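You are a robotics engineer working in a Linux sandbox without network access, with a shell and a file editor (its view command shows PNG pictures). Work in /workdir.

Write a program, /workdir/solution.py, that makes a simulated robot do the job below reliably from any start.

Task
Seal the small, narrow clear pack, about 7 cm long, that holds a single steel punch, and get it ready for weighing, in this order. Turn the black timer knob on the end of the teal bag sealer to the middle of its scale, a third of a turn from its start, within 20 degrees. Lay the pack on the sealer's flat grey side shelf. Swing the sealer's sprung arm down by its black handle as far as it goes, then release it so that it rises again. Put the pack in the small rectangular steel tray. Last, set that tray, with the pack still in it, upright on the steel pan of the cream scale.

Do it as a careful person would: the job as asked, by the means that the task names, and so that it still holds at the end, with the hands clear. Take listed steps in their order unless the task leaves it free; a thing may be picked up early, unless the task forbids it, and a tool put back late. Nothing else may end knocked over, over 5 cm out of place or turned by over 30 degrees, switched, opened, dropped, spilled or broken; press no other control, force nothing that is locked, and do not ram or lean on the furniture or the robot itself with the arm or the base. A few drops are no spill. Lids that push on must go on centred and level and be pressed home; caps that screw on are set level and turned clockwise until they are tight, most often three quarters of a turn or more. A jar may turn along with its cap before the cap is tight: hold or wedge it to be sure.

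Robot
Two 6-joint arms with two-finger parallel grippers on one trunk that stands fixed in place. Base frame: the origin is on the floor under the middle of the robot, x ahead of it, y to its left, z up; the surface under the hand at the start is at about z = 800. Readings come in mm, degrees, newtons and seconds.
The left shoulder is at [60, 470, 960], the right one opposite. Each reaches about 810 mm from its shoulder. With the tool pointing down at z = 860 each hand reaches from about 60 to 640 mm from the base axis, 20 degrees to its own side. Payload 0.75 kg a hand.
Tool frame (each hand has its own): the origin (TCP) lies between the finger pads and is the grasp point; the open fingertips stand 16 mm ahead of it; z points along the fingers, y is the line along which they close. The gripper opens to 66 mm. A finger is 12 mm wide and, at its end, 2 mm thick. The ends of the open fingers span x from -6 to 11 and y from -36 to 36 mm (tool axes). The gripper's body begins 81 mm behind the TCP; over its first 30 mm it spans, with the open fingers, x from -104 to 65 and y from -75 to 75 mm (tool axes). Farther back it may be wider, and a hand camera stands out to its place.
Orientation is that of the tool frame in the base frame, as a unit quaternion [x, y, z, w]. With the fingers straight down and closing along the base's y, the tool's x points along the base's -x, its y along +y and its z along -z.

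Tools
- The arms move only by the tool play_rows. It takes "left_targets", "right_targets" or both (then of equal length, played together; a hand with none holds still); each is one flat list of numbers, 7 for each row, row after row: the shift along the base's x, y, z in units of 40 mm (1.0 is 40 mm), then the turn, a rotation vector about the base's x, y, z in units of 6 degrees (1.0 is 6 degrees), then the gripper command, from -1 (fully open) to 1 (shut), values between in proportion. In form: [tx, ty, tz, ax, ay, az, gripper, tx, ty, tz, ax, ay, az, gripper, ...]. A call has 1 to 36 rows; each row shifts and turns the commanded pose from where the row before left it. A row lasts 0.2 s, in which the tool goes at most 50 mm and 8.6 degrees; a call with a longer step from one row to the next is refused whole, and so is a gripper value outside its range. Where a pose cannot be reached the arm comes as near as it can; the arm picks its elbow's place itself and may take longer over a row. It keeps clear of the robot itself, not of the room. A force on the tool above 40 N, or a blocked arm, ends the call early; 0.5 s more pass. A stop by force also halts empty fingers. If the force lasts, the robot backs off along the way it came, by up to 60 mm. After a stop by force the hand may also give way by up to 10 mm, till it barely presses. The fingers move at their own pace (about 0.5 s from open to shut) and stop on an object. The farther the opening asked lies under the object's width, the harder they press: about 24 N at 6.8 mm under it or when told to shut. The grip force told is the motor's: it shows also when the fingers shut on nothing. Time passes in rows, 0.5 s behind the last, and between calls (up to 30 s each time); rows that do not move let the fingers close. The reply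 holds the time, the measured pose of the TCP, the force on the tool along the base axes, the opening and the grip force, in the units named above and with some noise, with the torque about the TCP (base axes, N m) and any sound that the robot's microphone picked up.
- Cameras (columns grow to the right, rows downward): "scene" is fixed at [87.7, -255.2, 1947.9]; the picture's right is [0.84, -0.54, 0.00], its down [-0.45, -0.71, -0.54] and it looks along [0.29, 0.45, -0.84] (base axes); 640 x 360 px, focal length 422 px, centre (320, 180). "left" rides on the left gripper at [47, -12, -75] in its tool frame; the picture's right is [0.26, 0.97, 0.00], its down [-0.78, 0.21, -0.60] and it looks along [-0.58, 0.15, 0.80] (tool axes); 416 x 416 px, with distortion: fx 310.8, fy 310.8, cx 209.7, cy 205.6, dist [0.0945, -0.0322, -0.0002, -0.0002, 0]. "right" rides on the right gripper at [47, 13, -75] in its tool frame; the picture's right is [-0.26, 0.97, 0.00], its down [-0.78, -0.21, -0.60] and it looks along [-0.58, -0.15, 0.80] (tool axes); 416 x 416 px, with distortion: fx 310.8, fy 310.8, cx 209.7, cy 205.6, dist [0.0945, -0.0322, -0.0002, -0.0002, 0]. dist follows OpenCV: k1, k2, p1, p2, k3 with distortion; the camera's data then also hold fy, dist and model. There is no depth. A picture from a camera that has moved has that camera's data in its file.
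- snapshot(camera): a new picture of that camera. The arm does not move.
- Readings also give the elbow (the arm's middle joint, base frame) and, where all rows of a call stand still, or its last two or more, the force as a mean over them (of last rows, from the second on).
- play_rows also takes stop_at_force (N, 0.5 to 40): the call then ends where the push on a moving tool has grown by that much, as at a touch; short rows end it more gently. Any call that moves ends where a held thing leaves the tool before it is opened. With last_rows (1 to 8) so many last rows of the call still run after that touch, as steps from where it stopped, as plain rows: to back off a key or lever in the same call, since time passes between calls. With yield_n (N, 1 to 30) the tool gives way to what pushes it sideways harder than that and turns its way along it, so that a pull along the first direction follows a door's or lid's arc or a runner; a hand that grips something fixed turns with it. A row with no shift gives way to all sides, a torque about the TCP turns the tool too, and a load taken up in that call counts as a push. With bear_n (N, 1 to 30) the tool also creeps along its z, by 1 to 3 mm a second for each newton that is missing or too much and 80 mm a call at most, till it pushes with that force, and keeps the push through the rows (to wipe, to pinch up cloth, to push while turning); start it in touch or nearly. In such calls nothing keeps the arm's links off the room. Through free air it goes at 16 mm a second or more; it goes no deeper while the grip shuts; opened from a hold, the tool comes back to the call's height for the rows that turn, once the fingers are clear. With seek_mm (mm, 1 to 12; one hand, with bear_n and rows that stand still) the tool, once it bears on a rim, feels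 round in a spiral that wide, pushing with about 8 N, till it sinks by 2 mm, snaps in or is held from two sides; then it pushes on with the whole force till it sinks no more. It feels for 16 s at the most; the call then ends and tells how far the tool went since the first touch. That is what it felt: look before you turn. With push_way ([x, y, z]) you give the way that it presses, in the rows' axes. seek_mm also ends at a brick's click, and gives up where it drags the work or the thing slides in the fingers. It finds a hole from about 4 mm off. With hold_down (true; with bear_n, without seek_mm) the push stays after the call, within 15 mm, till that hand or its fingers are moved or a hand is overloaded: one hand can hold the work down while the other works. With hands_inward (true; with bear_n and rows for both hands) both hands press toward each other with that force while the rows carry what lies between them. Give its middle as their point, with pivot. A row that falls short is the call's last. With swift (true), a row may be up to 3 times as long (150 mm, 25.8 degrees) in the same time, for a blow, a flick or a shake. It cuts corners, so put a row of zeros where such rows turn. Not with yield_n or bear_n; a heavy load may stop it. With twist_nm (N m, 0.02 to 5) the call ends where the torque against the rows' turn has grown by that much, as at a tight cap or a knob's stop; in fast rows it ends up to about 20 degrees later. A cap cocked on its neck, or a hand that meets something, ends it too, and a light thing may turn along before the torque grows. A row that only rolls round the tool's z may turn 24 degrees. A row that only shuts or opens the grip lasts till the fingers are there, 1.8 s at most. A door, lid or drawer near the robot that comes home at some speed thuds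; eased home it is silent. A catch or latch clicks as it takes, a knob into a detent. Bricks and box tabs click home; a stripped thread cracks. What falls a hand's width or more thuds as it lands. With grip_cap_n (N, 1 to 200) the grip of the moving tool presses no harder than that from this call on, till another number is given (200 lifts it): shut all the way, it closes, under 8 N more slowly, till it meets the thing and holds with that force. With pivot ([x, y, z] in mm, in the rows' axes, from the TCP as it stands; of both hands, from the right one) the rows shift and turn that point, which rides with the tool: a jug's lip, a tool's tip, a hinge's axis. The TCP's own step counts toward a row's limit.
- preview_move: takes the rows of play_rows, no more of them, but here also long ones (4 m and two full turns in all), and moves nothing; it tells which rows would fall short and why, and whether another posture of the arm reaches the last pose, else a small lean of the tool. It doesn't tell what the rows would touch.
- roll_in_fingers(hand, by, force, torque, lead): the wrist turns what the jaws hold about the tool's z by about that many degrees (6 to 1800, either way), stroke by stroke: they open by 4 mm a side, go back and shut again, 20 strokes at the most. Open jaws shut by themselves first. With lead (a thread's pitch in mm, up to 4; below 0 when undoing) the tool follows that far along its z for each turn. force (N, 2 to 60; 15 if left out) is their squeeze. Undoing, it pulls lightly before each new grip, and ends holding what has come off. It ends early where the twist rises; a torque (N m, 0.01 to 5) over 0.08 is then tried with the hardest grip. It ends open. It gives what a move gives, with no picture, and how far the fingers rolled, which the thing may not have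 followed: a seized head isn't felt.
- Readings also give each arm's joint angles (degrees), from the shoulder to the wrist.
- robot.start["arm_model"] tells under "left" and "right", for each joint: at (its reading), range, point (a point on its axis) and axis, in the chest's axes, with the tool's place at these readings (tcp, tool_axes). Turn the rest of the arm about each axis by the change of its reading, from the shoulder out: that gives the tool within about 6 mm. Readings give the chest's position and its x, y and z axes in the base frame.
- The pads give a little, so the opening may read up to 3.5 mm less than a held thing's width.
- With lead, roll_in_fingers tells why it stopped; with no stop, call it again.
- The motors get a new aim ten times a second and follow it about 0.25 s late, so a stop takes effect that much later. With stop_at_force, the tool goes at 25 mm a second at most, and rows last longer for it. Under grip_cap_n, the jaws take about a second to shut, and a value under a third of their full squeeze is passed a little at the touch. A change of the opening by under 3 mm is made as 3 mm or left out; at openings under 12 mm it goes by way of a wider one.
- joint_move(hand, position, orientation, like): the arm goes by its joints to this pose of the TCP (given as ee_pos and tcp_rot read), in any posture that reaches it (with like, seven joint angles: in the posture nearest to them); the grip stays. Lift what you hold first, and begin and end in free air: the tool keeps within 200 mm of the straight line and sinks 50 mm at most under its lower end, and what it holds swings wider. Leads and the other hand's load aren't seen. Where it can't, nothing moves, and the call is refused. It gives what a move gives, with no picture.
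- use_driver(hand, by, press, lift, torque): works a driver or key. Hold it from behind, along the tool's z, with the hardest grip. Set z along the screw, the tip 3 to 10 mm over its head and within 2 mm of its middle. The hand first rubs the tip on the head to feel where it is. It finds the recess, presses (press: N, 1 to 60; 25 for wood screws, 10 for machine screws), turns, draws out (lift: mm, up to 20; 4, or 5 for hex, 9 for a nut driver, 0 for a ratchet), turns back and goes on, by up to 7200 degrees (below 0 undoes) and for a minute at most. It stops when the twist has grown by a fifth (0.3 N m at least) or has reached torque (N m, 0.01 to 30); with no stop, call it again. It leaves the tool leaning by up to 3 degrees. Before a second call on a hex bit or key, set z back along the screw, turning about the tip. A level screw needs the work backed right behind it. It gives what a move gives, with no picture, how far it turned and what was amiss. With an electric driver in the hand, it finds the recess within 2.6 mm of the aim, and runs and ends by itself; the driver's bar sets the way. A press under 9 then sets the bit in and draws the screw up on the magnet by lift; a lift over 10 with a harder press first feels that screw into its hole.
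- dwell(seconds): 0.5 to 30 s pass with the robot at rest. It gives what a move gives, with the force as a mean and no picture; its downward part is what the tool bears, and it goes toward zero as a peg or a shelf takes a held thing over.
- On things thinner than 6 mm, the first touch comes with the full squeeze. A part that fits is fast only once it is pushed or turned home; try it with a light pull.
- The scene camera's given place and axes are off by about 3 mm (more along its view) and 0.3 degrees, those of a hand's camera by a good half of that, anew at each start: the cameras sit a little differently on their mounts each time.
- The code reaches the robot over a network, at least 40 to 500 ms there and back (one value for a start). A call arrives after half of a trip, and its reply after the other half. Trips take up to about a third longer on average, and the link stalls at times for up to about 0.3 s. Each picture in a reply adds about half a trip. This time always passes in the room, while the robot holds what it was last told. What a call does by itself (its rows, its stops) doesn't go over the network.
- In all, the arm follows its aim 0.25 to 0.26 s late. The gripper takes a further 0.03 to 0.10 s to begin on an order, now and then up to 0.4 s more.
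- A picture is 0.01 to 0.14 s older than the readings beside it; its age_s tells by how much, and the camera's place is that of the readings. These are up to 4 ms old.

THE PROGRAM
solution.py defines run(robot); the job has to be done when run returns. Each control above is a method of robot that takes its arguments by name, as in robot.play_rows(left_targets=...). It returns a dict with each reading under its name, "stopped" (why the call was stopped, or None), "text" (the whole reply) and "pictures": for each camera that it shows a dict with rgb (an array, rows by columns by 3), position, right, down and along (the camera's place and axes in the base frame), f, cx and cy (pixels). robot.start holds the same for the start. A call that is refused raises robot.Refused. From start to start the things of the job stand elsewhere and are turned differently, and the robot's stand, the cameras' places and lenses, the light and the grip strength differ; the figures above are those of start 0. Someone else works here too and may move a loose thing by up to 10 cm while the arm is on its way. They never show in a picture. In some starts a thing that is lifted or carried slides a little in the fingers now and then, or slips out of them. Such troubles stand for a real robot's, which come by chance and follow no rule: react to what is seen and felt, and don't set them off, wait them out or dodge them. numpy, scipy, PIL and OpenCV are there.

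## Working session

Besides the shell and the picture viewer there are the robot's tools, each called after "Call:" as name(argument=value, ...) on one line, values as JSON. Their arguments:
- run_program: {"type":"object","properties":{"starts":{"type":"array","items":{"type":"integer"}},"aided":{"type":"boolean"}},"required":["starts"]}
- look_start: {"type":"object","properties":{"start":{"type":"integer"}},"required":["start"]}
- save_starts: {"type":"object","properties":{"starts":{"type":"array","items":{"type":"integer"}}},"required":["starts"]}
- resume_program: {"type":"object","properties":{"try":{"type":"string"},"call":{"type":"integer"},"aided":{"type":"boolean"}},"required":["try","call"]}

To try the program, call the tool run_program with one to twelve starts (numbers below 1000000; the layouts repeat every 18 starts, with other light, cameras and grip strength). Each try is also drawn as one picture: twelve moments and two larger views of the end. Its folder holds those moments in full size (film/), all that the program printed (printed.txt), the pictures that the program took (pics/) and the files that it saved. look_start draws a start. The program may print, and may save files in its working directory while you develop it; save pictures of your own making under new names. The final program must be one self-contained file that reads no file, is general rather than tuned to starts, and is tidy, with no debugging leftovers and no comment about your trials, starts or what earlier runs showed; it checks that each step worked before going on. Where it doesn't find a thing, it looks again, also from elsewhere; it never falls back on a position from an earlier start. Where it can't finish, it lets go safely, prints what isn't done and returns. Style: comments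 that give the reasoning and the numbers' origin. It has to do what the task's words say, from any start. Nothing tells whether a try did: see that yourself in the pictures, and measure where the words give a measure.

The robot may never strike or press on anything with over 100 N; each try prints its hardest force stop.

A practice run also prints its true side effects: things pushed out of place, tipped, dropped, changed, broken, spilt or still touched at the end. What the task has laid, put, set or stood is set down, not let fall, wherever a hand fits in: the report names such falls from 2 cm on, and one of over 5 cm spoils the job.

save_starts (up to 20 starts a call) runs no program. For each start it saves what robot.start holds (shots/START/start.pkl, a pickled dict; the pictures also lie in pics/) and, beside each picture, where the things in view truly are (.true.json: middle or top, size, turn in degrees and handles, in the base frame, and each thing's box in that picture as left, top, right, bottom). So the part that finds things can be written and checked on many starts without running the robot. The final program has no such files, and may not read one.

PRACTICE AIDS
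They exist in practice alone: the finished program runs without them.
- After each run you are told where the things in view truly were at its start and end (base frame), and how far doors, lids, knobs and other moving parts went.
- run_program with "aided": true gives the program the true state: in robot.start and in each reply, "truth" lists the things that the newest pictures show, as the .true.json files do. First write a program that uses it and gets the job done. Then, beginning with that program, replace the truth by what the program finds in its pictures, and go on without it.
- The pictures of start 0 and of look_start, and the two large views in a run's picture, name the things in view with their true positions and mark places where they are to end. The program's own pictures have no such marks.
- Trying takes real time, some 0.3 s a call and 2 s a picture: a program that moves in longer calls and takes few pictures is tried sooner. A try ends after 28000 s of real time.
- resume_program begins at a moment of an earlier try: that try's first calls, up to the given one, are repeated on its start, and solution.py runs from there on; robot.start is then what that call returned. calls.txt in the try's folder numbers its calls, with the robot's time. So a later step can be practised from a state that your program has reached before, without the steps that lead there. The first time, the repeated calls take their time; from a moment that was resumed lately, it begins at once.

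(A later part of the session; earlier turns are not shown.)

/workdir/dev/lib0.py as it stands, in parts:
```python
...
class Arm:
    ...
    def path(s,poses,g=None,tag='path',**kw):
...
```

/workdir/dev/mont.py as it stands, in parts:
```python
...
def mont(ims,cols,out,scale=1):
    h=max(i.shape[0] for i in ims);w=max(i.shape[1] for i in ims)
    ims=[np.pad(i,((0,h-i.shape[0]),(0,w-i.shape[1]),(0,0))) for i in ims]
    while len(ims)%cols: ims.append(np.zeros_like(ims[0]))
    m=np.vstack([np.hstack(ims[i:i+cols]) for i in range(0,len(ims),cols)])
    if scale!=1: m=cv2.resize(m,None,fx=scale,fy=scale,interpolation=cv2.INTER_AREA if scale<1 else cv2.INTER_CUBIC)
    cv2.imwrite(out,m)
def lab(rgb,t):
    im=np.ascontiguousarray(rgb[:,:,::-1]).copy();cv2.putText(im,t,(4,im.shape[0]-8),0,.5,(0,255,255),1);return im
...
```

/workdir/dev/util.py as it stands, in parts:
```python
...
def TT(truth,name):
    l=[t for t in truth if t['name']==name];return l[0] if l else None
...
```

View /workdir/pics/a.png

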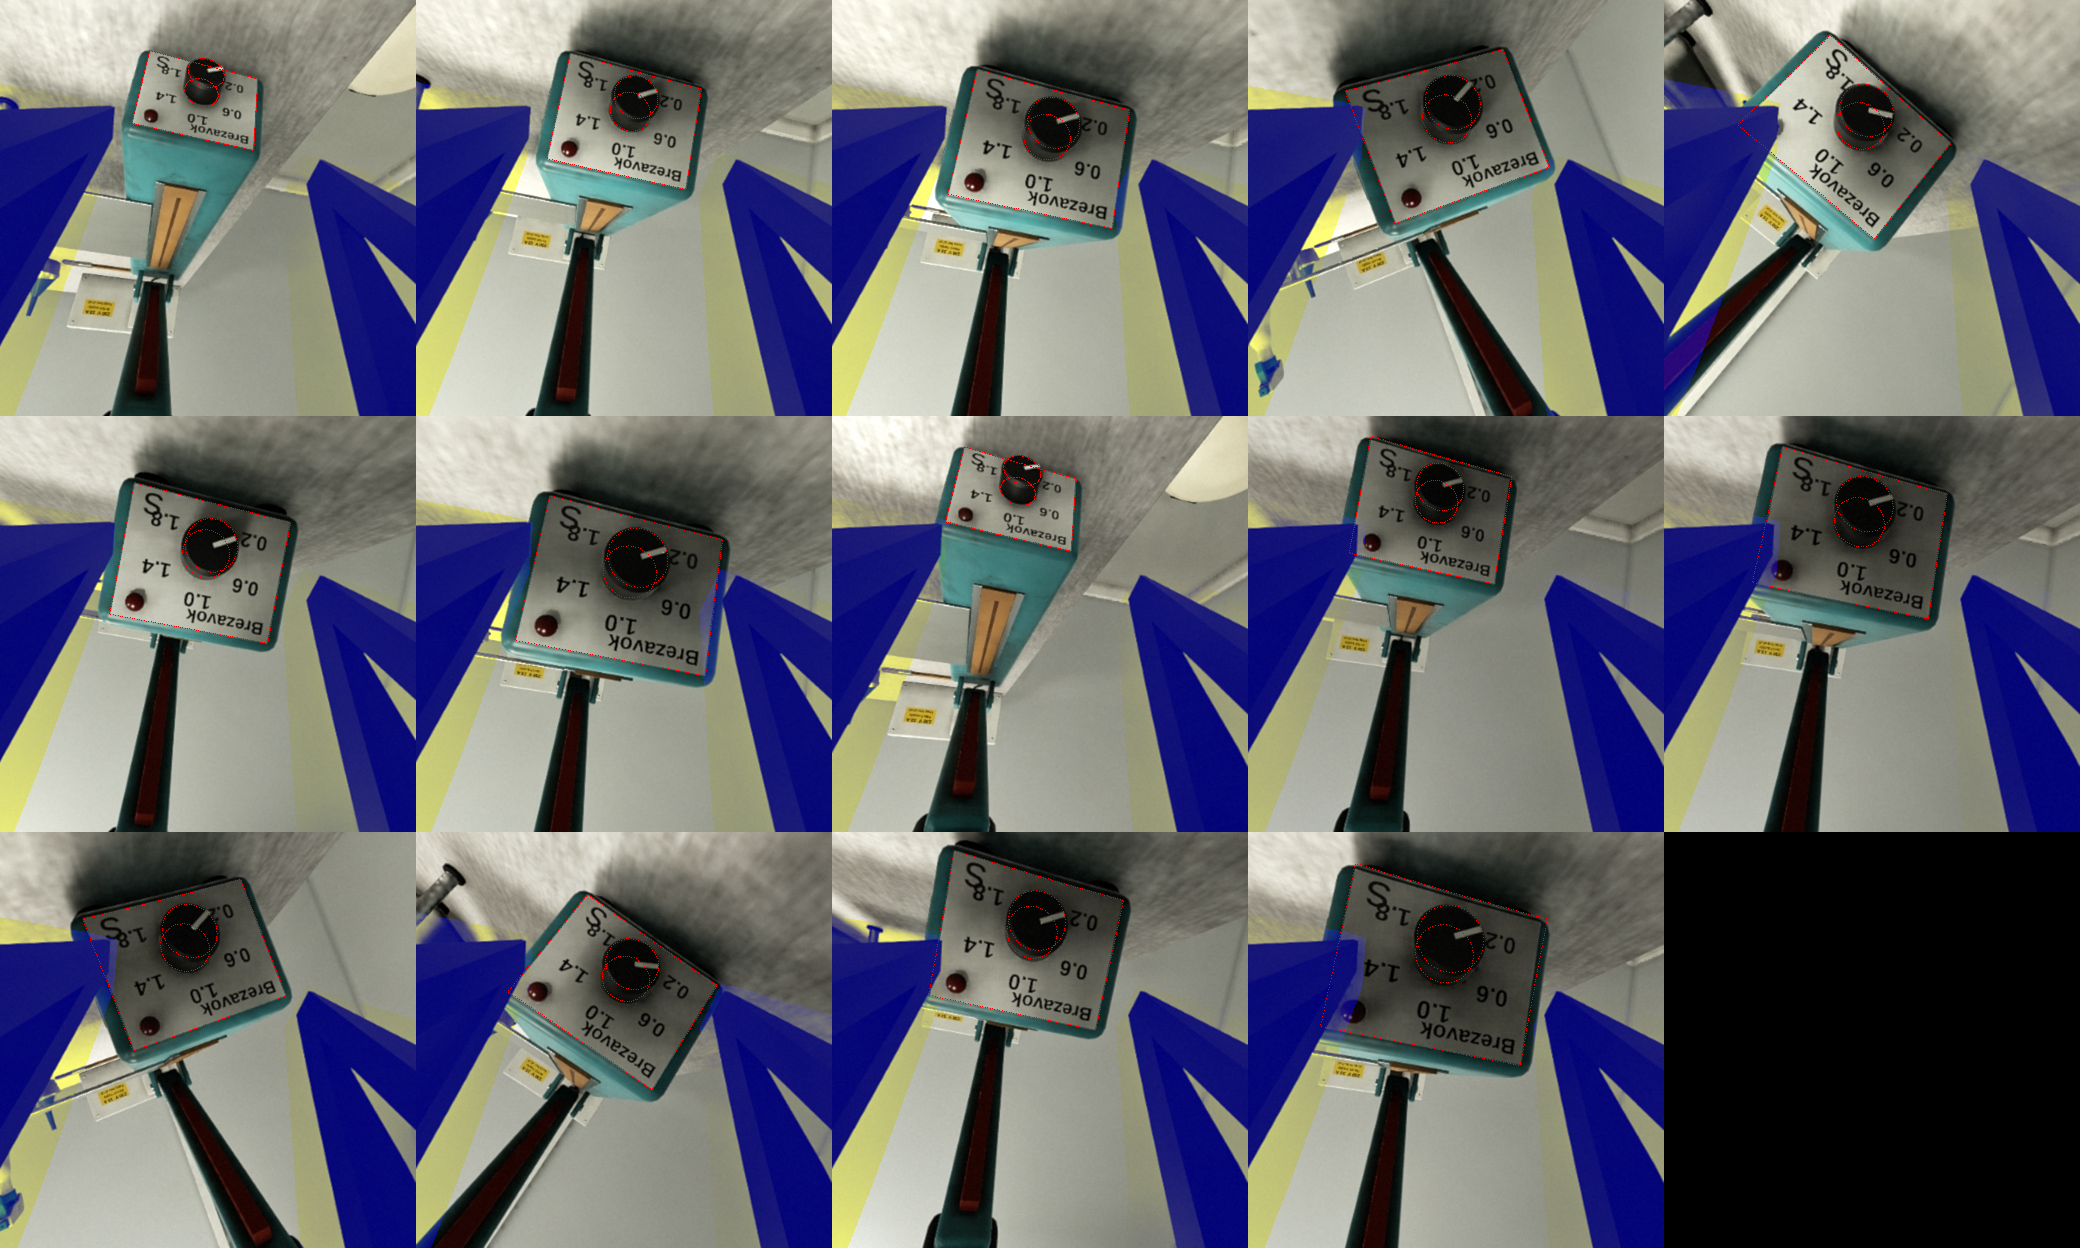

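```bash
cd /workdir && ls -la . dev src runs && cat src/a_head.py src/c_view.py
```

```text
.:
total 48
drwxr-xr-x  8 agent agent 4096 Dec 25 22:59 .
drwxr-xr-x 22 root  root  4096 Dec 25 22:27 ..
-rw-r--r--  1 agent agent 1104 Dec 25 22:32 chk.py
drwxr-xr-x  2 agent agent 4096 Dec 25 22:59 dev
drwxr-xr-x  2 agent agent 4096 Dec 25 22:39 pics
drwxr-xr-x  8 agent agent 4096 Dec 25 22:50 runs
drwxr-xr-x 38 agent agent 4096 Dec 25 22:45 shots
-rw-r--r--  1 agent agent 6689 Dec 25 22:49 solution.py
drwxr-xr-x  2 agent agent 4096 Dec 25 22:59 src
drwxr-xr-x  3 agent agent 4096 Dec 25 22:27 start0
-rw-r--r--  1 agent agent  517 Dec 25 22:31 tb.py

dev:
total 44
drwxr-xr-x 2 agent agent 4096 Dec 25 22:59 .
drwxr-xr-x 8 agent agent 4096 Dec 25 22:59 ..
-rw-r--r-- 1 agent agent 1077 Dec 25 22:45 ba.py
-rw-r--r-- 1 agent agent 1399 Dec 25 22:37 e1.py
-rw-r--r-- 1 agent agent 2771 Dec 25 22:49 e2.py
-rw-r--r-- 1 agent agent 1596 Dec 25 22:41 geo.py
-rw-r--r-- 1 agent agent 1177 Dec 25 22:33 kin.py
-rw-r--r-- 1 agent agent 3918 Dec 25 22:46 lib0.py
-rw-r--r-- 1 agent agent  892 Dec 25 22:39 mont.py
-rw-r--r-- 1 agent agent  800 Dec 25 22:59 t.py
-rw-r--r-- 1 agent agent 1012 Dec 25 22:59 util.py

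runs:
total 32
drwxr-xr-x 8 agent agent 4096 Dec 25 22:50 .
drwxr-xr-x 8 agent agent 4096 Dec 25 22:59 ..
drwxr-xr-x 3 agent agent 4096 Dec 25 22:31 002_start11
drwxr-xr-x 4 agent agent 4096 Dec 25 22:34 003_start0
drwxr-xr-x 4 agent agent 4096 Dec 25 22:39 004_start0
drwxr-xr-x 4 agent agent 4096 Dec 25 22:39 004_start5
drwxr-xr-x 4 agent agent 4096 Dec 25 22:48 006_start2
drwxr-xr-x 4 agent agent 4096 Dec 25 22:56 007_start2

src:
total 28
drwxr-xr-x 2 agent agent  4096 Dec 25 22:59 .
drwxr-xr-x 8 agent agent  4096 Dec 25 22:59 ..
-rw-r--r-- 1 agent agent  5666 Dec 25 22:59 a_head.py
-rw-r--r-- 1 agent agent 10101 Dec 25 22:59 c_view.py
"""Seal a pack that holds a steel punch and get it ready for weighing.

The steps: set the sealer's timer, lay the pack on the sealer's shelf, swing the
sealer's arm down and let it rise, put the pack in the tray, set the tray on the scale.

The scene camera gives a rough map (good to about a centimetre). A hand reads its own
tilt up to 6 degrees wrong, so each thing is found again with that hand's camera from
close by, where the tilt matters little, and heights are found by touch. Most of the work
lies near the end of both arms' reach, so hand and lean are chosen by a search over
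grips, with a model of the arms and of the things on the bench.

Units are mm, degrees and newtons; places are in the base frame unless said otherwise.
"""
import itertools

import cv2
import numpy as np
from scipy import ndimage
from scipy.spatial.transform import Rotation

X, Y, Z = np.eye(3)
HANDS = ("left", "right")


class Trouble(Exception):
    """A step cannot be done as things stand."""


# ---------------------------------------------------------------------------- geometry

def turn(axis, degrees):
    """Rotation matrix (or a stack of them) about an axis."""
    return Rotation.from_rotvec(np.multiply.outer(np.radians(degrees), axis)).as_matrix()


def turn_vector(matrix):
    """Rotation vector of a matrix, in degrees."""
    return np.degrees(Rotation.from_matrix(matrix).as_rotvec())


def bearing(vector):
    return np.degrees(np.arctan2(vector[1], vector[0]))


def wrap(degrees, period=360.0):
    return (degrees + period / 2) % period - period / 2


def grid(*axes):
    return np.array(list(itertools.product(*axes)), float)


class Frame:
    """A rigid pose: an origin and a matrix whose columns are the axes."""

    def __init__(self, origin, axes=np.eye(3)):
        self.origin = np.array(origin, float)
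        self.axes = np.array(axes, float)

    @classmethod
    def flat(cls, origin, yaw):
        return cls(origin, turn(Z, yaw))

    @property
    def yaw(self):
        return bearing(self.axes[:, 0])

    def __call__(self, points):
        """From this frame's coordinates to the outer ones."""
        return np.asarray(points, float) @ self.axes.T + self.origin

    def local(self, points):
        return (np.asarray(points, float) - self.origin) @ self.axes

    def __mul__(self, inner):
        return Frame(self(inner.origin), self.axes @ inner.axes)

    def __add__(self, shift):
        return Frame(self.origin + shift, self.axes)

    def turned(self, matrix, centre):
        return Frame(centre + matrix @ (self.origin - centre), matrix @ self.axes)

    def towards(self, other, share):
        spin = turn_vector(other.axes @ self.axes.T)
        return Frame(self.origin + share * (other.origin - self.origin), turn(spin, share) @ self.axes)


class Box:
    """A box given by two opposite corners in a frame."""

    def __init__(self, frame, low, high):
        self.frame, self.low, self.high = frame, np.array(low, float), np.array(high, float)

    def corners(self, margin=0.0):
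        return self.frame(grid(*zip(self.low - margin, self.high + margin)))

    def distance(self, points):
        """Signed distance of points from the box's skin."""
        local = self.frame.local(points)
        out = np.maximum(self.low - local, local - self.high)
        return np.linalg.norm(np.maximum(out, 0), axis=-1) + np.minimum(out.max(axis=-1), 0)


def tool_axes(yaw, pitch=0.0, roll=0.0):
    """Fingers down, then leant forward by pitch, sideways by roll, and turned to face yaw."""
    return turn(Z, yaw) @ turn(X, roll) @ turn(Y, -pitch) @ np.diag([-1.0, 1.0, -1.0])


# ------------------------------------------------------------------- the things' shapes
# Sizes were measured in rectified camera pictures. Each thing's frame stands on its support.

BENCH_Z = 800.0

# The sealer's frame lies under the middle of its knob, with x along the body.
KNOB = np.array([0.0, 0.0, 33.0])
KNOB_RADIUS, KNOB_FACE_X, PANEL_X = 10.5, -7.0, 8.0
LABEL_HALF_WIDTH, LABEL_LOW, LABEL_HIGH = 35.5, 10.7, 67.2
HINGE = np.array([379.0, 0.0, 97.0])
HANDLE_TOP = np.array([68.0, 0.0, 248.0])  # the middle of the handle's upper face, arm raised
LEVER_SWING = 22.0
SHELF_Z = 75.0

# The scale's frame lies under the middle of its pan, with x towards its keys.
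PAN_HALF = np.array([94.0, 105.0])
PAN_Z = 70.0

# The tray's and the pack's frames lie under their middles, with x along their length.
TRAY_HALF = np.array([62.5, 37.5])
TRAY_RIM, TRAY_FLOOR, TRAY_CORNER = 20.0, 4.0, 9.0
PUNCH_LENGTH, PUNCH_HEIGHT = 58.0, 8.0


def sealer_parts(sealer, swing=0.0):
    """The sealer as named boxes, from the lowest up, with its arm swung down by so much."""
    lever = sealer * Frame(HINGE, turn(Y, LEVER_SWING - swing))
    return {
        "knob": Box(sealer, [-8, -11, 22], [8, 11, 44]),
        "body": Box(sealer, [9, -41, 4], [409, 41, 71]),
        "near leg": Box(sealer, [103, -163, 0], [119, -147, 72]),
        "far leg": Box(sealer, [259, -163, 0], [275, -147, 72]),
        "shelf": Box(sealer, [99, -164, 72], [279, -18, SHELF_Z]),
        "jaw": Box(sealer, [59, -17, 71], [319, 17, 76]),
        "hinge": Box(sealer, [359, -25, 71], [407, 25, 115]),
        "lever": Box(lever, [-305, -18, -15], [15, 18, 12]),
        "handle": Box(lever, [-385, -26, -4], [-303, 26, 24]),
    }


def scale_box(scale):
    return Box(scale, [-96, -106, 0], [152, 106, PAN_Z])


def tray_box(tray):
    return Box(tray, [*-TRAY_HALF, 0], [*TRAY_HALF, TRAY_RIM])


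def pack_box(pack):
    # The film stands up to 39 mm high once the fingers have rolled the pack on its edge.
    return Box(pack, [-38, -20, 0], [38, 20, 39])


# ---------------------------------------------------------------------------- pictures

class View:
    """A picture with its camera. For a hand's camera, tool is that hand's pose as read."""

    def __init__(self, picture, tool=None):
        self.rgb = np.asarray(picture["rgb"], np.float32)
        self.eye = Frame(picture["position"], np.array([picture[k] for k in ("right", "down", "along")]).T)
        self.focal = picture["f"]
        self.centre = np.array([picture["cx"], picture["cy"]])
        self.radial = picture["dist"][:2] if "dist" in picture else (0.0, 0.0)
        self.tool = tool
        self.free = np.ones(self.rgb.shape[:2], np.float32)  # 0 where the robot hides the room
        # Logarithms make contrasts independent of exposure; the offset keeps grain in the dark small.
        self.grey = np.log(self.rgb.mean(axis=2) + 25)

    def project(self, points):
        local = self.eye.local(points)
        plane = local[..., :2] / np.maximum(local[..., 2:], 1.0)
        r2 = np.minimum((plane ** 2).sum(axis=-1, keepdims=True), 1.2)  # the lens model ends at the corners
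        return self.centre + self.focal * plane * (1 + self.radial[0] * r2 + self.radial[1] * r2 ** 2)

    def paint(self, canvas, points, value):
        """Fill the outline of a convex body, to a sixteenth of a pixel."""
        outline = cv2.convexHull(np.round(16 * self.project(points).clip(-2000, 2000)).astype(np.int32))
        cv2.fillConvexPoly(canvas, outline, value, cv2.LINE_AA, 4)

    def hide(self, points):
        self.paint(self.free, points, 0.0)

    @staticmethod
    def sample(image, pixels):
        """The image's values at pixels (any shape ending in 2), zero outside it."""
        return ndimage.map_coordinates(image, np.moveaxis(pixels[..., ::-1], -1, 0), order=1)

    def sees(self, points):
        return self.sample(self.free, self.project(points)) > 0.99

    def teal(self):
        """1 on the sealer's paint, whose red is under half its green and blue; 0 on grey and on blue."""
        red, green, blue = np.moveaxis(self.rgb, 2, 0)
        chroma = (np.minimum(green, blue) - red - 0.5 * np.abs(green - blue)) / (green + 25)
        return np.clip((chroma - 0.08) / 0.14, 0, 1)


def finger_outline(side, opening, margin):
    """Corners of one finger in the tool frame: a wedge 12 mm wide at its tip and 60 mm at its root."""
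    sections = ((16, 6, 2), (-40, 26, 23), (-55, 30, 24))  # z, half width, thickness
    return np.array([(sx * (half + margin), side * (opening / 2 + y), z + margin)
                     for z, half, thick in sections for sx in (-1, 1) for y in (-margin, thick + margin)])


class Edges:
    """Points on a thing's edges in its own frame, each with the edge's direction and its contrast.

    Contrast is +1 where the picture gets brighter to the right of that direction, -1 where it
    gets darker, and 0 where it may do either.
    """

    def __init__(self):
        self.points, self.ways, self.contrast = np.zeros((0, 3)), np.zeros((0, 3)), np.zeros(0)

    def add(self, corners, contrast=0, spacing=3.0, keep=lambda points, ways: slice(None)):
        corners = np.asarray(corners, float)
        run = np.r_[0, np.cumsum(np.linalg.norm(np.diff(corners, axis=0), axis=1))]
        marks = np.linspace(0, run[-1], int(run[-1] / spacing) + 2)
        ends = np.stack([np.interp(marks, run, c) for c in corners.T], axis=1)
        points, ways = (ends[1:] + ends[:-1]) / 2, np.diff(ends, axis=0)
        ways /= np.linalg.norm(ways, axis=1, keepdims=True)
        kept = keep(points, ways)
        self.points = np.vstack([self.points, points[kept]])
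        self.ways = np.vstack([self.ways, ways[kept]])
        self.contrast = np.r_[self.contrast, np.full(len(points[kept]), contrast)]
        return self

    def in_view(self, view, pose):
        """Pixels of the points and unit normals to the right of the edges."""
        pixels = view.project(pose(self.points))
        along = view.project(pose(self.points + self.ways)) - pixels
        along /= np.linalg.norm(along, axis=1, keepdims=True) + 1e-9
        return pixels, np.stack([-along[:, 1], along[:, 0]], axis=1)


class Sighting:
    """A thing's pose as one picture shows it.

    The hand's true orientation differs from the read one by a turn about the fingertips, so in the
    read frame the whole room seems turned about them by tilt. Pose is the thing with that turn
    taken out: where the readings will put the fingertips once they are at the thing.
    """

    def __init__(self, view, pose, tilt=np.zeros(3)):
        self.view, self.pose, self.tilt, self.support = view, pose, tilt, 0.0

    def seeming(self):
        if self.view.tool is None:
            return self.pose
        return self.pose.turned(turn(self.tilt, 1), self.view.tool.origin)

    def changed(self, step):
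        """Moved by step: a shift, a turn about the upright, and more tilt."""
        pose = Frame.flat(self.pose.origin + step[:3], self.pose.yaw + step[3])
        return Sighting(self.view, pose, self.tilt + step[4:])


def edge_strength(view, image, pixels, normals, contrast, offsets):
    """How well an edge shows at each offset along each normal; NaN where it cannot be seen."""
    spots = pixels[:, None] + normals[:, None] * offsets[None, :, None]
    ahead, behind = spots + normals[:, None], spots - normals[:, None]
    rise = view.sample(image, ahead) - view.sample(image, behind)
    strength = np.where(contrast[:, None] == 0, np.abs(rise), rise * contrast[:, None])
    seen = np.minimum(view.sample(view.free, ahead), view.sample(view.free, behind)) > 0.99
    return np.where(seen, strength, np.nan)


def fit_edges(start, edges, image, doubt, reaches, faint):
    """Pull a sighting onto the edges in the image, looking ever less far (reaches, in pixels).

    Doubt is the spread of each of the seven numbers of Sighting.changed before the fit, and faint
    the least contrast that counts as an edge. The result's support is the share of the visible
    points that lie on an edge.
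    """
    view, step = start.view, np.zeros(7)
    for reach in reaches:
        pixels, normals = edges.in_view(view, start.changed(step).seeming())
        offsets = np.arange(-reach, reach + 0.1, 0.5)
        strength = edge_strength(view, image, pixels, normals, edges.contrast, offsets)
        seen = ~np.isnan(strength[:, len(offsets) // 2])
        strength = np.nan_to_num(strength)
        best = (strength * (1 - 0.5 * (offsets / reach) ** 2)).argmax(axis=1)
        miss, found = offsets[best], strength[np.arange(len(best)), best]
        slopes = np.stack([((view.project(start.changed(step + d).seeming()(edges.points)) - pixels)
                            * normals).sum(axis=1) / 0.1 for d in 0.1 * np.eye(7)], axis=1)
        change = np.zeros(7)
        for _ in range(6):  # least squares that let go of the points which disagree
            rest = miss - slopes @ change
            weight = seen * np.clip(found / faint - 0.5, 0, 1) / (1 + (rest / (0.25 * reach + 0.3)) ** 2) ** 2
            weight = weight / 4  # neighbouring points err alike
            change = np.linalg.solve(slopes.T * weight @ slopes + np.diag(doubt ** -2.0),
                                     slopes.T * weight @ miss - step / doubt ** 2)
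        step = step + change
    result = start.changed(step)
    on_edge = seen & (found > faint) & (np.abs(miss - slopes @ change) < 1.6)
    result.support = on_edge.sum() / max(seen.sum(), 0.4 * len(seen))
    return result


def ring(radius, degrees):
    return radius * np.stack([np.cos(np.radians(degrees)), np.sin(np.radians(degrees))], axis=-1)


def on_dial(x, radius, degrees):
    """Points round the knob's axis in the sealer's frame, clockwise from straight up."""
    up, right = np.moveaxis(ring(np.asarray(radius, float)[..., None], degrees), -1, 0)
    return np.stack([np.full_like(up, x), -right, KNOB[2] + up], axis=-1)


def find_dial(view, sealer):
    """Fit the white label and the black knob on the sealer's end. Returns a sighting and the pointer's angle."""
    # Teal, shadow and the knob are all poor in red. Closing wipes the print off the label.
    red = cv2.GaussianBlur(np.log(view.rgb[..., 0] + 15), (0, 0), 1.0)
    red = cv2.morphologyEx(red, cv2.MORPH_CLOSE, np.ones((3, 3), np.uint8))
    half = LABEL_HALF_WIDTH
    edges = Edges().add([(PANEL_X, y, z) for y, z in ((half, LABEL_LOW), (half, LABEL_HIGH), (-half, LABEL_HIGH),
                                                      (-half, LABEL_LOW), (half, LABEL_LOW))], +1, 2.0)
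    eye = sealer.local(view.eye.origin)

    def faces_eye(points, _):
        return ((points - KNOB) * (eye - points))[:, 1:].sum(axis=1) > 0

    circle = np.arange(0, 361, 10)
    edges.add(on_dial(KNOB_FACE_X, KNOB_RADIUS, circle), -1, 2.0, lambda p, w: ~faces_eye(p, w))
    edges.add(on_dial(PANEL_X, KNOB_RADIUS, circle), -1, 2.0, faces_eye)

    # First slide the whole outline over the picture, then let it turn and tilt.
    pixels, normals = edges.in_view(view, sealer)
    shifts = grid(*[np.arange(-72, 73, 3)] * 2)
    spots = pixels + shifts[:, None]
    rise = (view.sample(red, spots + 4 * normals) - view.sample(red, spots - 4 * normals)) * edges.contrast
    seen = np.minimum(view.sample(view.free, spots + 4 * normals), view.sample(view.free, spots - 4 * normals)) > 0.99
    shift = shifts[(rise.clip(-0.3, 0.6) * seen).sum(axis=1).argmax()]
    depth = view.eye.local(sealer(KNOB))[2]
    start = Sighting(view, sealer + view.eye.axes[:, :2] @ shift * depth / view.focal)
    seen = fit_edges(start, edges, red, np.array([15, 15, 15, 0.01, 4, 4, 4]), (14, 10, 7, 5, 3, 2), 0.08)

    # The pointer is the one white line on the knob's face.
    angles = np.arange(-180, 180, 2.0)
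    face = on_dial(KNOB_FACE_X, np.linspace(4, 8.5, 8)[:, None], angles[None])
    light = view.sample(view.grey, view.project(seen.seeming()(face))).mean(axis=0)
    light -= np.median(light)
    if light.max() < 0.2:
        return seen, None
    return seen, bearing(np.maximum(light - light.max() / 2, 0) @ ring(1.0, angles))
```

```bash
cd /workdir && cat dev/lib0.py dev/e2.py dev/util.py dev/mont.py dev/geo.py; cat tb.py
```

```text
import numpy as np, cv2, pickle
from scipy.spatial.transform import Rotation as Rot
X,Y,Z=np.eye(3)
def rot(axis,deg): return Rot.from_rotvec(np.radians(deg)*np.asarray(axis,float)).as_matrix()
def rotvec(R): return np.degrees(Rot.from_matrix(R).as_rotvec())
SH={'left':np.array([60,470,960.]),'right':np.array([60,-470,960.])}
SG={'left':-1,'right':1}
LO=np.array([-175,-104,2,-175,-105,-175.]);HI=np.array([175,70,178,175,126,175.])
def fk(hand,q):
    s=SG[hand]
    R1=rot(Z,s*q[0])@rot(Y,q[1]);e=SH[hand]+R1@[60,0,300]
    R3=R1@rot(Y,q[2]);w=e+R3@[0,0,300]
    R=R3@rot(Z,s*q[3])@rot(Y,q[4])@rot(Z,s*q[5])
    return w+R@[0,0,200],R
def ik(hand,p,R):
    s=SG[hand];d=p-200*R[:,2]-SH[hand];r=np.hypot(d[0],d[1]);L1=np.hypot(60,300);off=np.degrees(np.arctan2(60,300))
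    c=(d@d-L1**2-300**2)/(2*L1*300)
    if abs(c)>1: return []
    e=np.arccos(c);a=np.arctan2(r,d[2])-np.arctan2(300*np.sin(e),L1+300*np.cos(e))
    yaw=np.degrees(np.arctan2(d[1],d[0]));q1=np.degrees(a)-off;q2=np.degrees(e)+off
    M=(rot(Z,yaw)@rot(Y,q1+q2)).T@R
    out=[]
    for sg in(1,-1):
        b=sg*np.degrees(np.arccos(np.clip(M[2,2],-1,1)))
        A=np.degrees(np.arctan2(sg*M[1,2],sg*M[0,2]));C=np.degrees(np.arctan2(sg*M[2,1],-sg*M[2,0]))
        q=np.array([s*yaw,q1,q2,s*A,b,s*C])
        if (q>=LO).all() and (q<=HI).all(): out.append(q)
    return sorted(out,key=lambda q:abs(q[3]))
DOWN=np.diag([-1.,1,-1])
def tool(yaw,pitch=0,roll=0):
    return rot(Z,yaw)@rot(X,roll)@rot(Y,-pitch)@DOWN
LOG=[];np.set_printoptions(suppress=True,precision=1,linewidth=250)
class Arm:
    def __init__(s,robot,hand):
        s.robot=robot;s.h=hand;s.take(robot.start);s.cp=s.p.copy();s.cR=s.R.copy();s.g=-1
    def take(s,r):
        h=s.h;s.r=r;s.p=np.array(r[h+'_ee_pos']);q=list(r[h+'_joint angles']);s.q=np.array(q[:2]+q[3:]);s.R=Rot.from_quat(r[h+'_tcp_rot']).as_matrix()
        s.f=np.array(r[h+'_wrist_force']);s.w=r[h+'_grip_width']
    def say(s,tag=''):
        print(f"{s.r['clock']:6.1f} {s.h[0]} {tag:14s} p",s.p,'err',np.round(s.p-s.cp,1),np.round(rotvec(s.R@s.cR.T),1),'f',s.f,'t',s.r[s.h+'_wrist_torque'],'w',s.w,'q',s.q,s.r['stopped'] or '', [l for l in s.r['text'].split('\n') if 'sound' in l or 'short' in l or 'hear' in l])
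    def jump(s,p,R,q=None):
        p=np.array(p,float)
        if q is None: q=ik(s.h,p,R)[0]
        r=s.robot.joint_move(hand=s.h,position=p.tolist(),orientation=Rot.from_matrix(R).as_quat().tolist(),like=[*map(float,q[:2]),0.,*map(float,q[2:])])
        s.cp=p;s.cR=R;s.take(r);s.say('jump')
    def path(s,poses,g=None,tag='path',**kw):
        if g is not None:s.g=g
        rows=[]
        for p,R in poses:
            rows+=[*((p-s.cp)/40),*(rotvec(R@s.cR.T)/6),s.g];s.cp=np.array(p,float);s.cR=R
        for i in range(0,len(rows),36*7):
            r=s.robot.play_rows(**{s.h+'_targets':[float(v) for v in rows[i:i+36*7]]},**kw);s.take(r)
            if r['stopped']:
                s.cp=s.p.copy();s.cR=s.R.copy();break
        s.say(tag)
    def line(s,p,R=None,g=None,mm=25,deg=6,still=0,tag='line',**kw):
        p=np.array(p,float);R=s.cR if R is None else R
        v=rotvec(R@s.cR.T);n=int(max(1,np.ceil(np.linalg.norm(p-s.cp)/mm),np.ceil(np.linalg.norm(v)/deg)))
        s.path([(s.cp+(p-s.cp)*k/n,rot(v,k/n)@s.cR) for k in range(1,n+1)]+[(p,R)]*still,g,tag,**kw)
    def settle(s,p,R,n=3):
        p=np.array(p,float)
        for i in range(n):
            s.line(s.cp+p-s.p,R@s.R.T@s.cR,still=1,tag='settle')
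    def grip(s,mm,**kw): s.path([(s.cp,s.cR)],g=1-2*mm/66,tag='grip',**kw)
    def snap(s,tag='',cam=None):
        r=s.robot.snapshot(camera=cam or s.h);pic=r['pictures'][cam or s.h]
        LOG.append(dict(tag=tag,cam=cam or s.h,pic=pic,read={k:v for k,v in s.r.items() if k not in('pictures','truth')},truth=r.get('truth')))
        return r
def T(r,name): return [t for t in r['truth'] if t['name']==name][0]
def save(): pickle.dump(LOG,open('log.pkl','wb'))
def axis(t):
    if 'yaw' in t: return t['yaw']+90
    c=np.array(t['corners'])[:,:2];c=c-c.mean(0);v=np.linalg.svd(c)[2][0];return np.degrees(np.arctan2(v[1],v[0]))
def run(robot):
    L=Arm(robot,'left');A=Arm(robot,'right')
    k=np.array(T(robot.start,'sealing time dial')['centre'])
    try:
        L.jump([250,470,1200],tool(0,0))
        A.jump([300,-250,1050],tool(30,10))
        for pitch,cap,w in ((20,200,14),(20,4,0),(20,10,0),(20,200,0),(35,200,0)):
            print('PACK',pitch,cap,w)
            t=T(A.snap('scene','scene'),'wrapped punch');print(t);pk=np.array(t['centre']);pk[2]=808
            d=pk-SH['right'];rad=np.degrees(np.arctan2(d[1],d[0]));yaw=rad+(axis(t)-rad+90)%180-90
            R=tool(yaw,pitch);A.line(pk+[0,0,70]-25*R[:,2],R);A.snap('pack');A.line(pk+[0,0,45],R)
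            A.line(A.cp-[0,0,15],mm=10);A.line(A.cp-[0,0,40],mm=5,stop_at_force=5,tag='touch')
            A.line(A.cp+[0,0,4]);A.grip(w,grip_cap_n=cap);print(A.r['right_gripper_force'],A.r['text'].split('\n')[-1])
            z=A.cp.copy();A.line(z+[0,0,70],mm=10);print(T(A.snap('pack'),'wrapped punch'))
            robot.dwell(seconds=5);print(T(A.snap('pack'),'wrapped punch'))
            A.line(z+[0,0,15],mm=10);A.line(z-[0,0,20],mm=5,stop_at_force=5,tag='touch');A.grip(66);print(T(A.snap('pack'),'wrapped punch'));A.line(z+[0,0,100])
        A.grip(66,grip_cap_n=200)
        for pitch in (20,40):
            t=T(A.snap('scene','scene'),'small parts tray');print(t);c=np.array(t['centre'])
            d=c-SH['right'];rad=np.degrees(np.arctan2(d[1],d[0]));yaw=rad+(t['yaw']-rad+90)%180-90
            R=tool(yaw,pitch);pk=c+36*R[:,1];A.line(pk+[0,0,70],R,g=0.1);A.settle(pk+[0,0,70],R,1);A.snap('tray')
            A.line(A.cp-[0,0,40],mm=10);A.line(A.cp-[0,0,40],mm=5,stop_at_force=5,tag='touch')
            A.line(A.cp+[0,0,4]);A.snap('tray');A.grip(0);A.snap('tray')
            z=A.cp.copy();A.line(z+[0,0,70],mm=10);print(T(A.snap('tray'),'small parts tray'))
            A.line(z+[0,0,15],mm=10);A.line(z-[0,0,20],mm=5,stop_at_force=5,tag='touch');A.grip(30);A.line(z+[0,0,100]);print(T(A.snap('tray'),'small parts tray'))
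        A.jump([250,-470,1150],tool(0,0))
        piv=k+[379,0,64];h=k+[68,0,215]
        R=tool(np.degrees(np.arctan2(h[1]-470,h[0]-60)),20)
        tip=lambda a,lift=0: piv+rot(Y,-a)@(h+(15+lift)*np.array([np.sin(np.radians(22)),0,np.cos(np.radians(22))])-piv)-16*R[:,2]
        L.jump(tip(0,60),R);L.snap('lever');L.grip(0);L.settle(tip(0,25),R,2)
        for a in list(range(-2,28,2)):
            L.line(tip(a),mm=6,tag=f'a{a}');print(T(L.snap('scene','scene') if a in(0,2,12,20,22,24) else L.r,'sealer arm')['now'])
        L.path([(tip(a),R) for a in range(26,-6,-2)])
        L.snap('scene','scene')
    finally: save()
import sys,pickle,glob,json,os
sys.path.insert(0,'/workdir/dev')
from mont import mont,lab
exec(''.join(open(f).read() for f in sorted(glob.glob('/workdir/src/*.py'))))
np.set_printoptions(suppress=True,precision=1,linewidth=200)
def TT(truth,name):
    l=[t for t in truth if t['name']==name];return l[0] if l else None
def logview(l):
    c=l['cam']
    if c=='scene': return View(l['pic'])
    r=l['read'];tool=Frame(r[c+'_ee_pos'],Rotation.from_quat(r[c+'_tcp_rot']).as_matrix())
    v=View(l['pic'],tool)
    for s in(-1,1): v.hide(tool(finger_outline(s,r[c+'_grip_width'],2.5)))
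    return v
def draw(v,pts,im=None,col=(0,0,255),s=1):
    if im is None:
        im=np.ascontiguousarray(v.rgb[:,:,::-1]).astype(np.uint8);im[v.free<.5,0]=120
        if s!=1: im=cv2.resize(im,None,fx=s,fy=s,interpolation=cv2.INTER_CUBIC)
    for u in v.project(np.reshape(pts,(-1,3))):
        u=(u+.5)*s-.5
        if 0<=u[0]<im.shape[1]-1 and 0<=u[1]<im.shape[0]-1: im[int(round(u[1])),int(round(u[0]))]=col
    return im
import pickle,sys,cv2,numpy as np
def mont(ims,cols,out,scale=1):
    h=max(i.shape[0] for i in ims);w=max(i.shape[1] for i in ims)
    ims=[np.pad(i,((0,h-i.shape[0]),(0,w-i.shape[1]),(0,0))) for i in ims]
    while len(ims)%cols: ims.append(np.zeros_like(ims[0]))
    m=np.vstack([np.hstack(ims[i:i+cols]) for i in range(0,len(ims),cols)])
    if scale!=1: m=cv2.resize(m,None,fx=scale,fy=scale,interpolation=cv2.INTER_AREA if scale<1 else cv2.INTER_CUBIC)
    cv2.imwrite(out,m)
def lab(rgb,t):
    im=np.ascontiguousarray(rgb[:,:,::-1]).copy();cv2.putText(im,t,(4,im.shape[0]-8),0,.5,(0,255,255),1);return im
if __name__=='__main__':
    L=pickle.load(open(sys.argv[1]+'/log.pkl','rb'));key=sys.argv[2]
    mont([lab(l['pic']['rgb'],f"{i} {l['tag']}") for i,l in enumerate(L) if any(l['tag'].startswith(k) for k in key.split(','))],int(sys.argv[4]) if len(sys.argv)>4 else 4,sys.argv[3])
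import pickle,json,numpy as np,cv2,sys
sys.path.insert(0,'dev')
from mont import mont
def proj(p,X):
    R=np.array([p['right'],p['down'],p['along']]); c=(np.array(X,float)-p['position'])@R.T
    x,y=c[...,0]/c[...,2],c[...,1]/c[...,2]
    if 'dist' in p:
        r2=x*x+y*y;k=p['dist'];s=1+k[0]*r2+k[1]*r2*r2;x=x*s;y=y*s
    return np.stack([p['f']*x+p['cx'],p['f']*y+p['cy']],-1)
def top(p,x0,x1,y0,y1,z,res=1):
    xs=np.arange(x1,x0,-res);ys=np.arange(y1,y0,-res)
    P=np.stack([*np.meshgrid(xs,ys,indexing='ij'),np.full((len(xs),len(ys)),z)],-1)
    u=proj(p,P).astype(np.float32)
    return cv2.remap(p['rgb'],u[...,0],u[...,1],cv2.INTER_CUBIC)
def grid(im,x1,y1,res,step=50):
    im=np.ascontiguousarray(im[:,:,::-1]).copy();o=im.copy()
    for i in range(im.shape[0]):
        x=x1-i*res
        if abs(x/step-round(x/step))<1e-6: cv2.line(o,(0,i),(im.shape[1],i),(0,0,255),1);cv2.putText(im,str(int(x)),(2,i-2),0,.4,(0,0,255));cv2.putText(o,str(int(x)),(2,i-2),0,.4,(0,0,255))
    for j in range(im.shape[1]):
        y=y1-j*res
        if abs(y/step-round(y/step))<1e-6: cv2.line(o,(j,0),(j,im.shape[0]),(0,0,255),1);cv2.putText(im,str(int(y)),(j+2,12),0,.4,(0,0,255));cv2.putText(o,str(int(y)),(j+2,12),0,.4,(0,0,255))
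    return cv2.addWeighted(im,.65,o,.35,0)
if __name__=='__main__':
    p=pickle.load(open('shots/1/start.pkl','rb'))['pictures']['scene']
    cv2.imwrite('pics/a.png',grid(top(p,300,850,-250,300,872,.5),850,300,.5))
    p=pickle.load(open('shots/3/start.pkl','rb'))['pictures']['scene']
    cv2.imwrite('pics/b.png',grid(top(p,-250,700,-700,700,833,1),700,700,1))
import json,pickle,sys,glob,os
for s in sorted(map(int,os.listdir('shots'))):
    t=json.load(open(f'shots/{s}/pics/000_scene.true.json'))['things']
    d=pickle.load(open(f'shots/{s}/start.pkl','rb'))
    print('---',s,d['left_ee_pos'],d['right_ee_pos'],d['chest position'],d['pictures']['scene']['position'],d['pictures']['scene']['along'],d['pictures']['scene']['f'], d['arm_model']['left']['point'][1])
    for x in t:
        print('   ',{k:v for k,v in x.items() if k not in('moves','foot_top_z','shut_open')})
```

```bash
cd /workdir && python3 - <<'E'
import sys;sys.path.insert(0,'dev')
from util import *
ims=[]
for s in range(18):
    d=pickle.load(open(f'shots/{s}/start.pkl','rb'))
    ims.append(lab(d['pictures']['scene']['rgb'],str(s)))
    t=json.load(open(f'shots/{s}/pics/000_scene.true.json'))['things']
    k=TT(t,'sealing time dial');p=TT(t,'wrapped punch');tr=TT(t,'small parts tray')
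    print(s,k['centre'],p['centre'],p.get('yaw'),tr['centre'],tr['yaw'])
print(json.dumps(t,indent=0)[:3500].replace('\n',' '))
mont(ims[:9],3,'pics/a.png')
E
```

```text
0 [371.0, 400.0, 833.0] [485.0, 154.0, 808.0] 67.0 [392.0, -35.0, 810.0] 69.0
1 [371.0, 200.0, 833.0] [464.0, -20.0, 808.0] 3.0 [409.0, -144.0, 810.0] -48.0
2 [371.0, 200.0, 833.0] [402.0, -23.0, 808.0] -119.0 [342.0, -176.0, 810.0] -83.0
3 [371.0, 200.0, 833.0] [451.0, -30.0, 808.0] -152.0 [360.0, -130.0, 810.0] 5.0
4 [321.0, 200.0, 833.0] [389.0, 2.0, 808.0] -85.0 [383.0, -112.0, 810.0] 106.0
5 [321.0, 200.0, 833.0] [319.0, -29.0, 808.0] 158.0 [317.0, -207.0, 810.0] -105.0
6 [371.0, 200.0, 833.0] [468.0, -2.0, 808.0] -82.0 [419.0, -160.0, 810.0] -135.0
7 [371.0, 200.0, 833.0] [444.0, -36.0, 808.0] 106.0 [444.0, -178.0, 810.0] 147.0
8 [321.0, 150.0, 833.0] [413.0, -57.0, 808.0] 99.0 [363.0, -152.0, 810.0] 72.0
9 [371.0, 400.0, 833.0] [452.0, 123.0, 808.0] -7.0 [377.0, -31.0, 810.0] -69.0
10 [371.0, 400.0, 833.0] [409.0, 187.0, 808.0] -103.0 [381.0, -49.0, 810.0] 36.0
11 [371.0, 100.0, 833.0] [371.0, -179.0, 808.0] -98.0 [483.0, -226.0, 810.0] 103.0
12 [371.0, 400.0, 833.0] [337.0, 256.0, 808.0] 171.0 [460.0, -13.0, 810.0] -26.0
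13 [371.0, 400.0, 833.0] [505.0, 100.0, 808.0] 140.0 [382.0, -23.0, 810.0] 127.0
14 [321.0, 150.0, 833.0] [308.0, -23.0, 808.0] -178.0 [419.0, -167.0, 810.0] -42.0
15 [321.0, 250.0, 833.0] [429.0, 23.0, 808.0] -178.0 [351.0, -149.0, 810.0] 171.0
16 [321.0, 250.0, 833.0] [454.0, 18.0, 808.0] -100.0 [314.0, -92.0, 810.0] -14.0
17 [321.0, 350.0, 833.0] [426.0, 107.0, 808.0] 1.0 [350.0, -58.0, 810.0] -5.0
[ { "name": "sealing time dial", "centre": [ 321.0, 350.0, 833.0 ], "handles": [ [ 320.0, 350.0, 833.0 ] ], "moves": "turns", "axis": [ 1.0, 0.0, 0.0 ], "pivot": [ 329.0, 350.0, 833.0 ], "now": 0.0, "shut_open": [ 0.0, 240.0 ], "box": [ 449, 219, 459, 225 ] }, { "name": "wrapped punch", "centre": [ 426.0, 107.0, 808.0 ], "size": [ 31.0, 74.0, 24.0 ], "yaw": 1.0, "tilt": 47, "foot_top_z": [ 785.0, 830.0 ], "box": [ 331, 224, 360, 244 ] }, { "name": "sealer tray", "top": [ 510.0, 298.0, 875.0 ], "size": [ 170.0, 160.0 ], "yaw": -90.0 }, { "name": "sealer arm", "centre": [ 509.0, 350.0, 976.0 ], "handles": [ [ 389.0, 350.0, 1048.0 ] ], "moves": "turns", "axis": [ 0.0, -1.0, 0.0 ], "pivot": [ 700.0, 350.0, 897.0 ], "now": -0.0, "shut_open": [ 0.0, 22.0 ], "box": [ 418, 220, 492, 360 ] }, { "name": "parts tray", "top": [ 350.0, -58.0, 804.0 ], "size": [ 117.0, 67.0 ], "yaw": -5.0 }, { "name": "small parts tray", "centre": [ 350.0, -58.0, 810.0 ], "size": [ 125.0, 75.0, 20.0 ], "yaw": -5.0, "tilt": 0, "foot_top_z": [ 800.0, 820.0 ], "box": [ 270, 158, 315, 212 ] }, { "name": "scale pan", "top": [ 604.0, 51.0, 870.0 ], "size": [ 210.0, 188.0 ], "yaw": 90.0 }, { "name": "inspection stamp", "centre": [ 400.0, -750.0, 835.0 ], "size": [ 50.0, 28.0, 70.0 ], "yaw": -90.0, "tilt": 0, "foot_top_z": [ 800.0, 870.0 ], "box": [ 18, 110, 47, 130 ] } ]
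```

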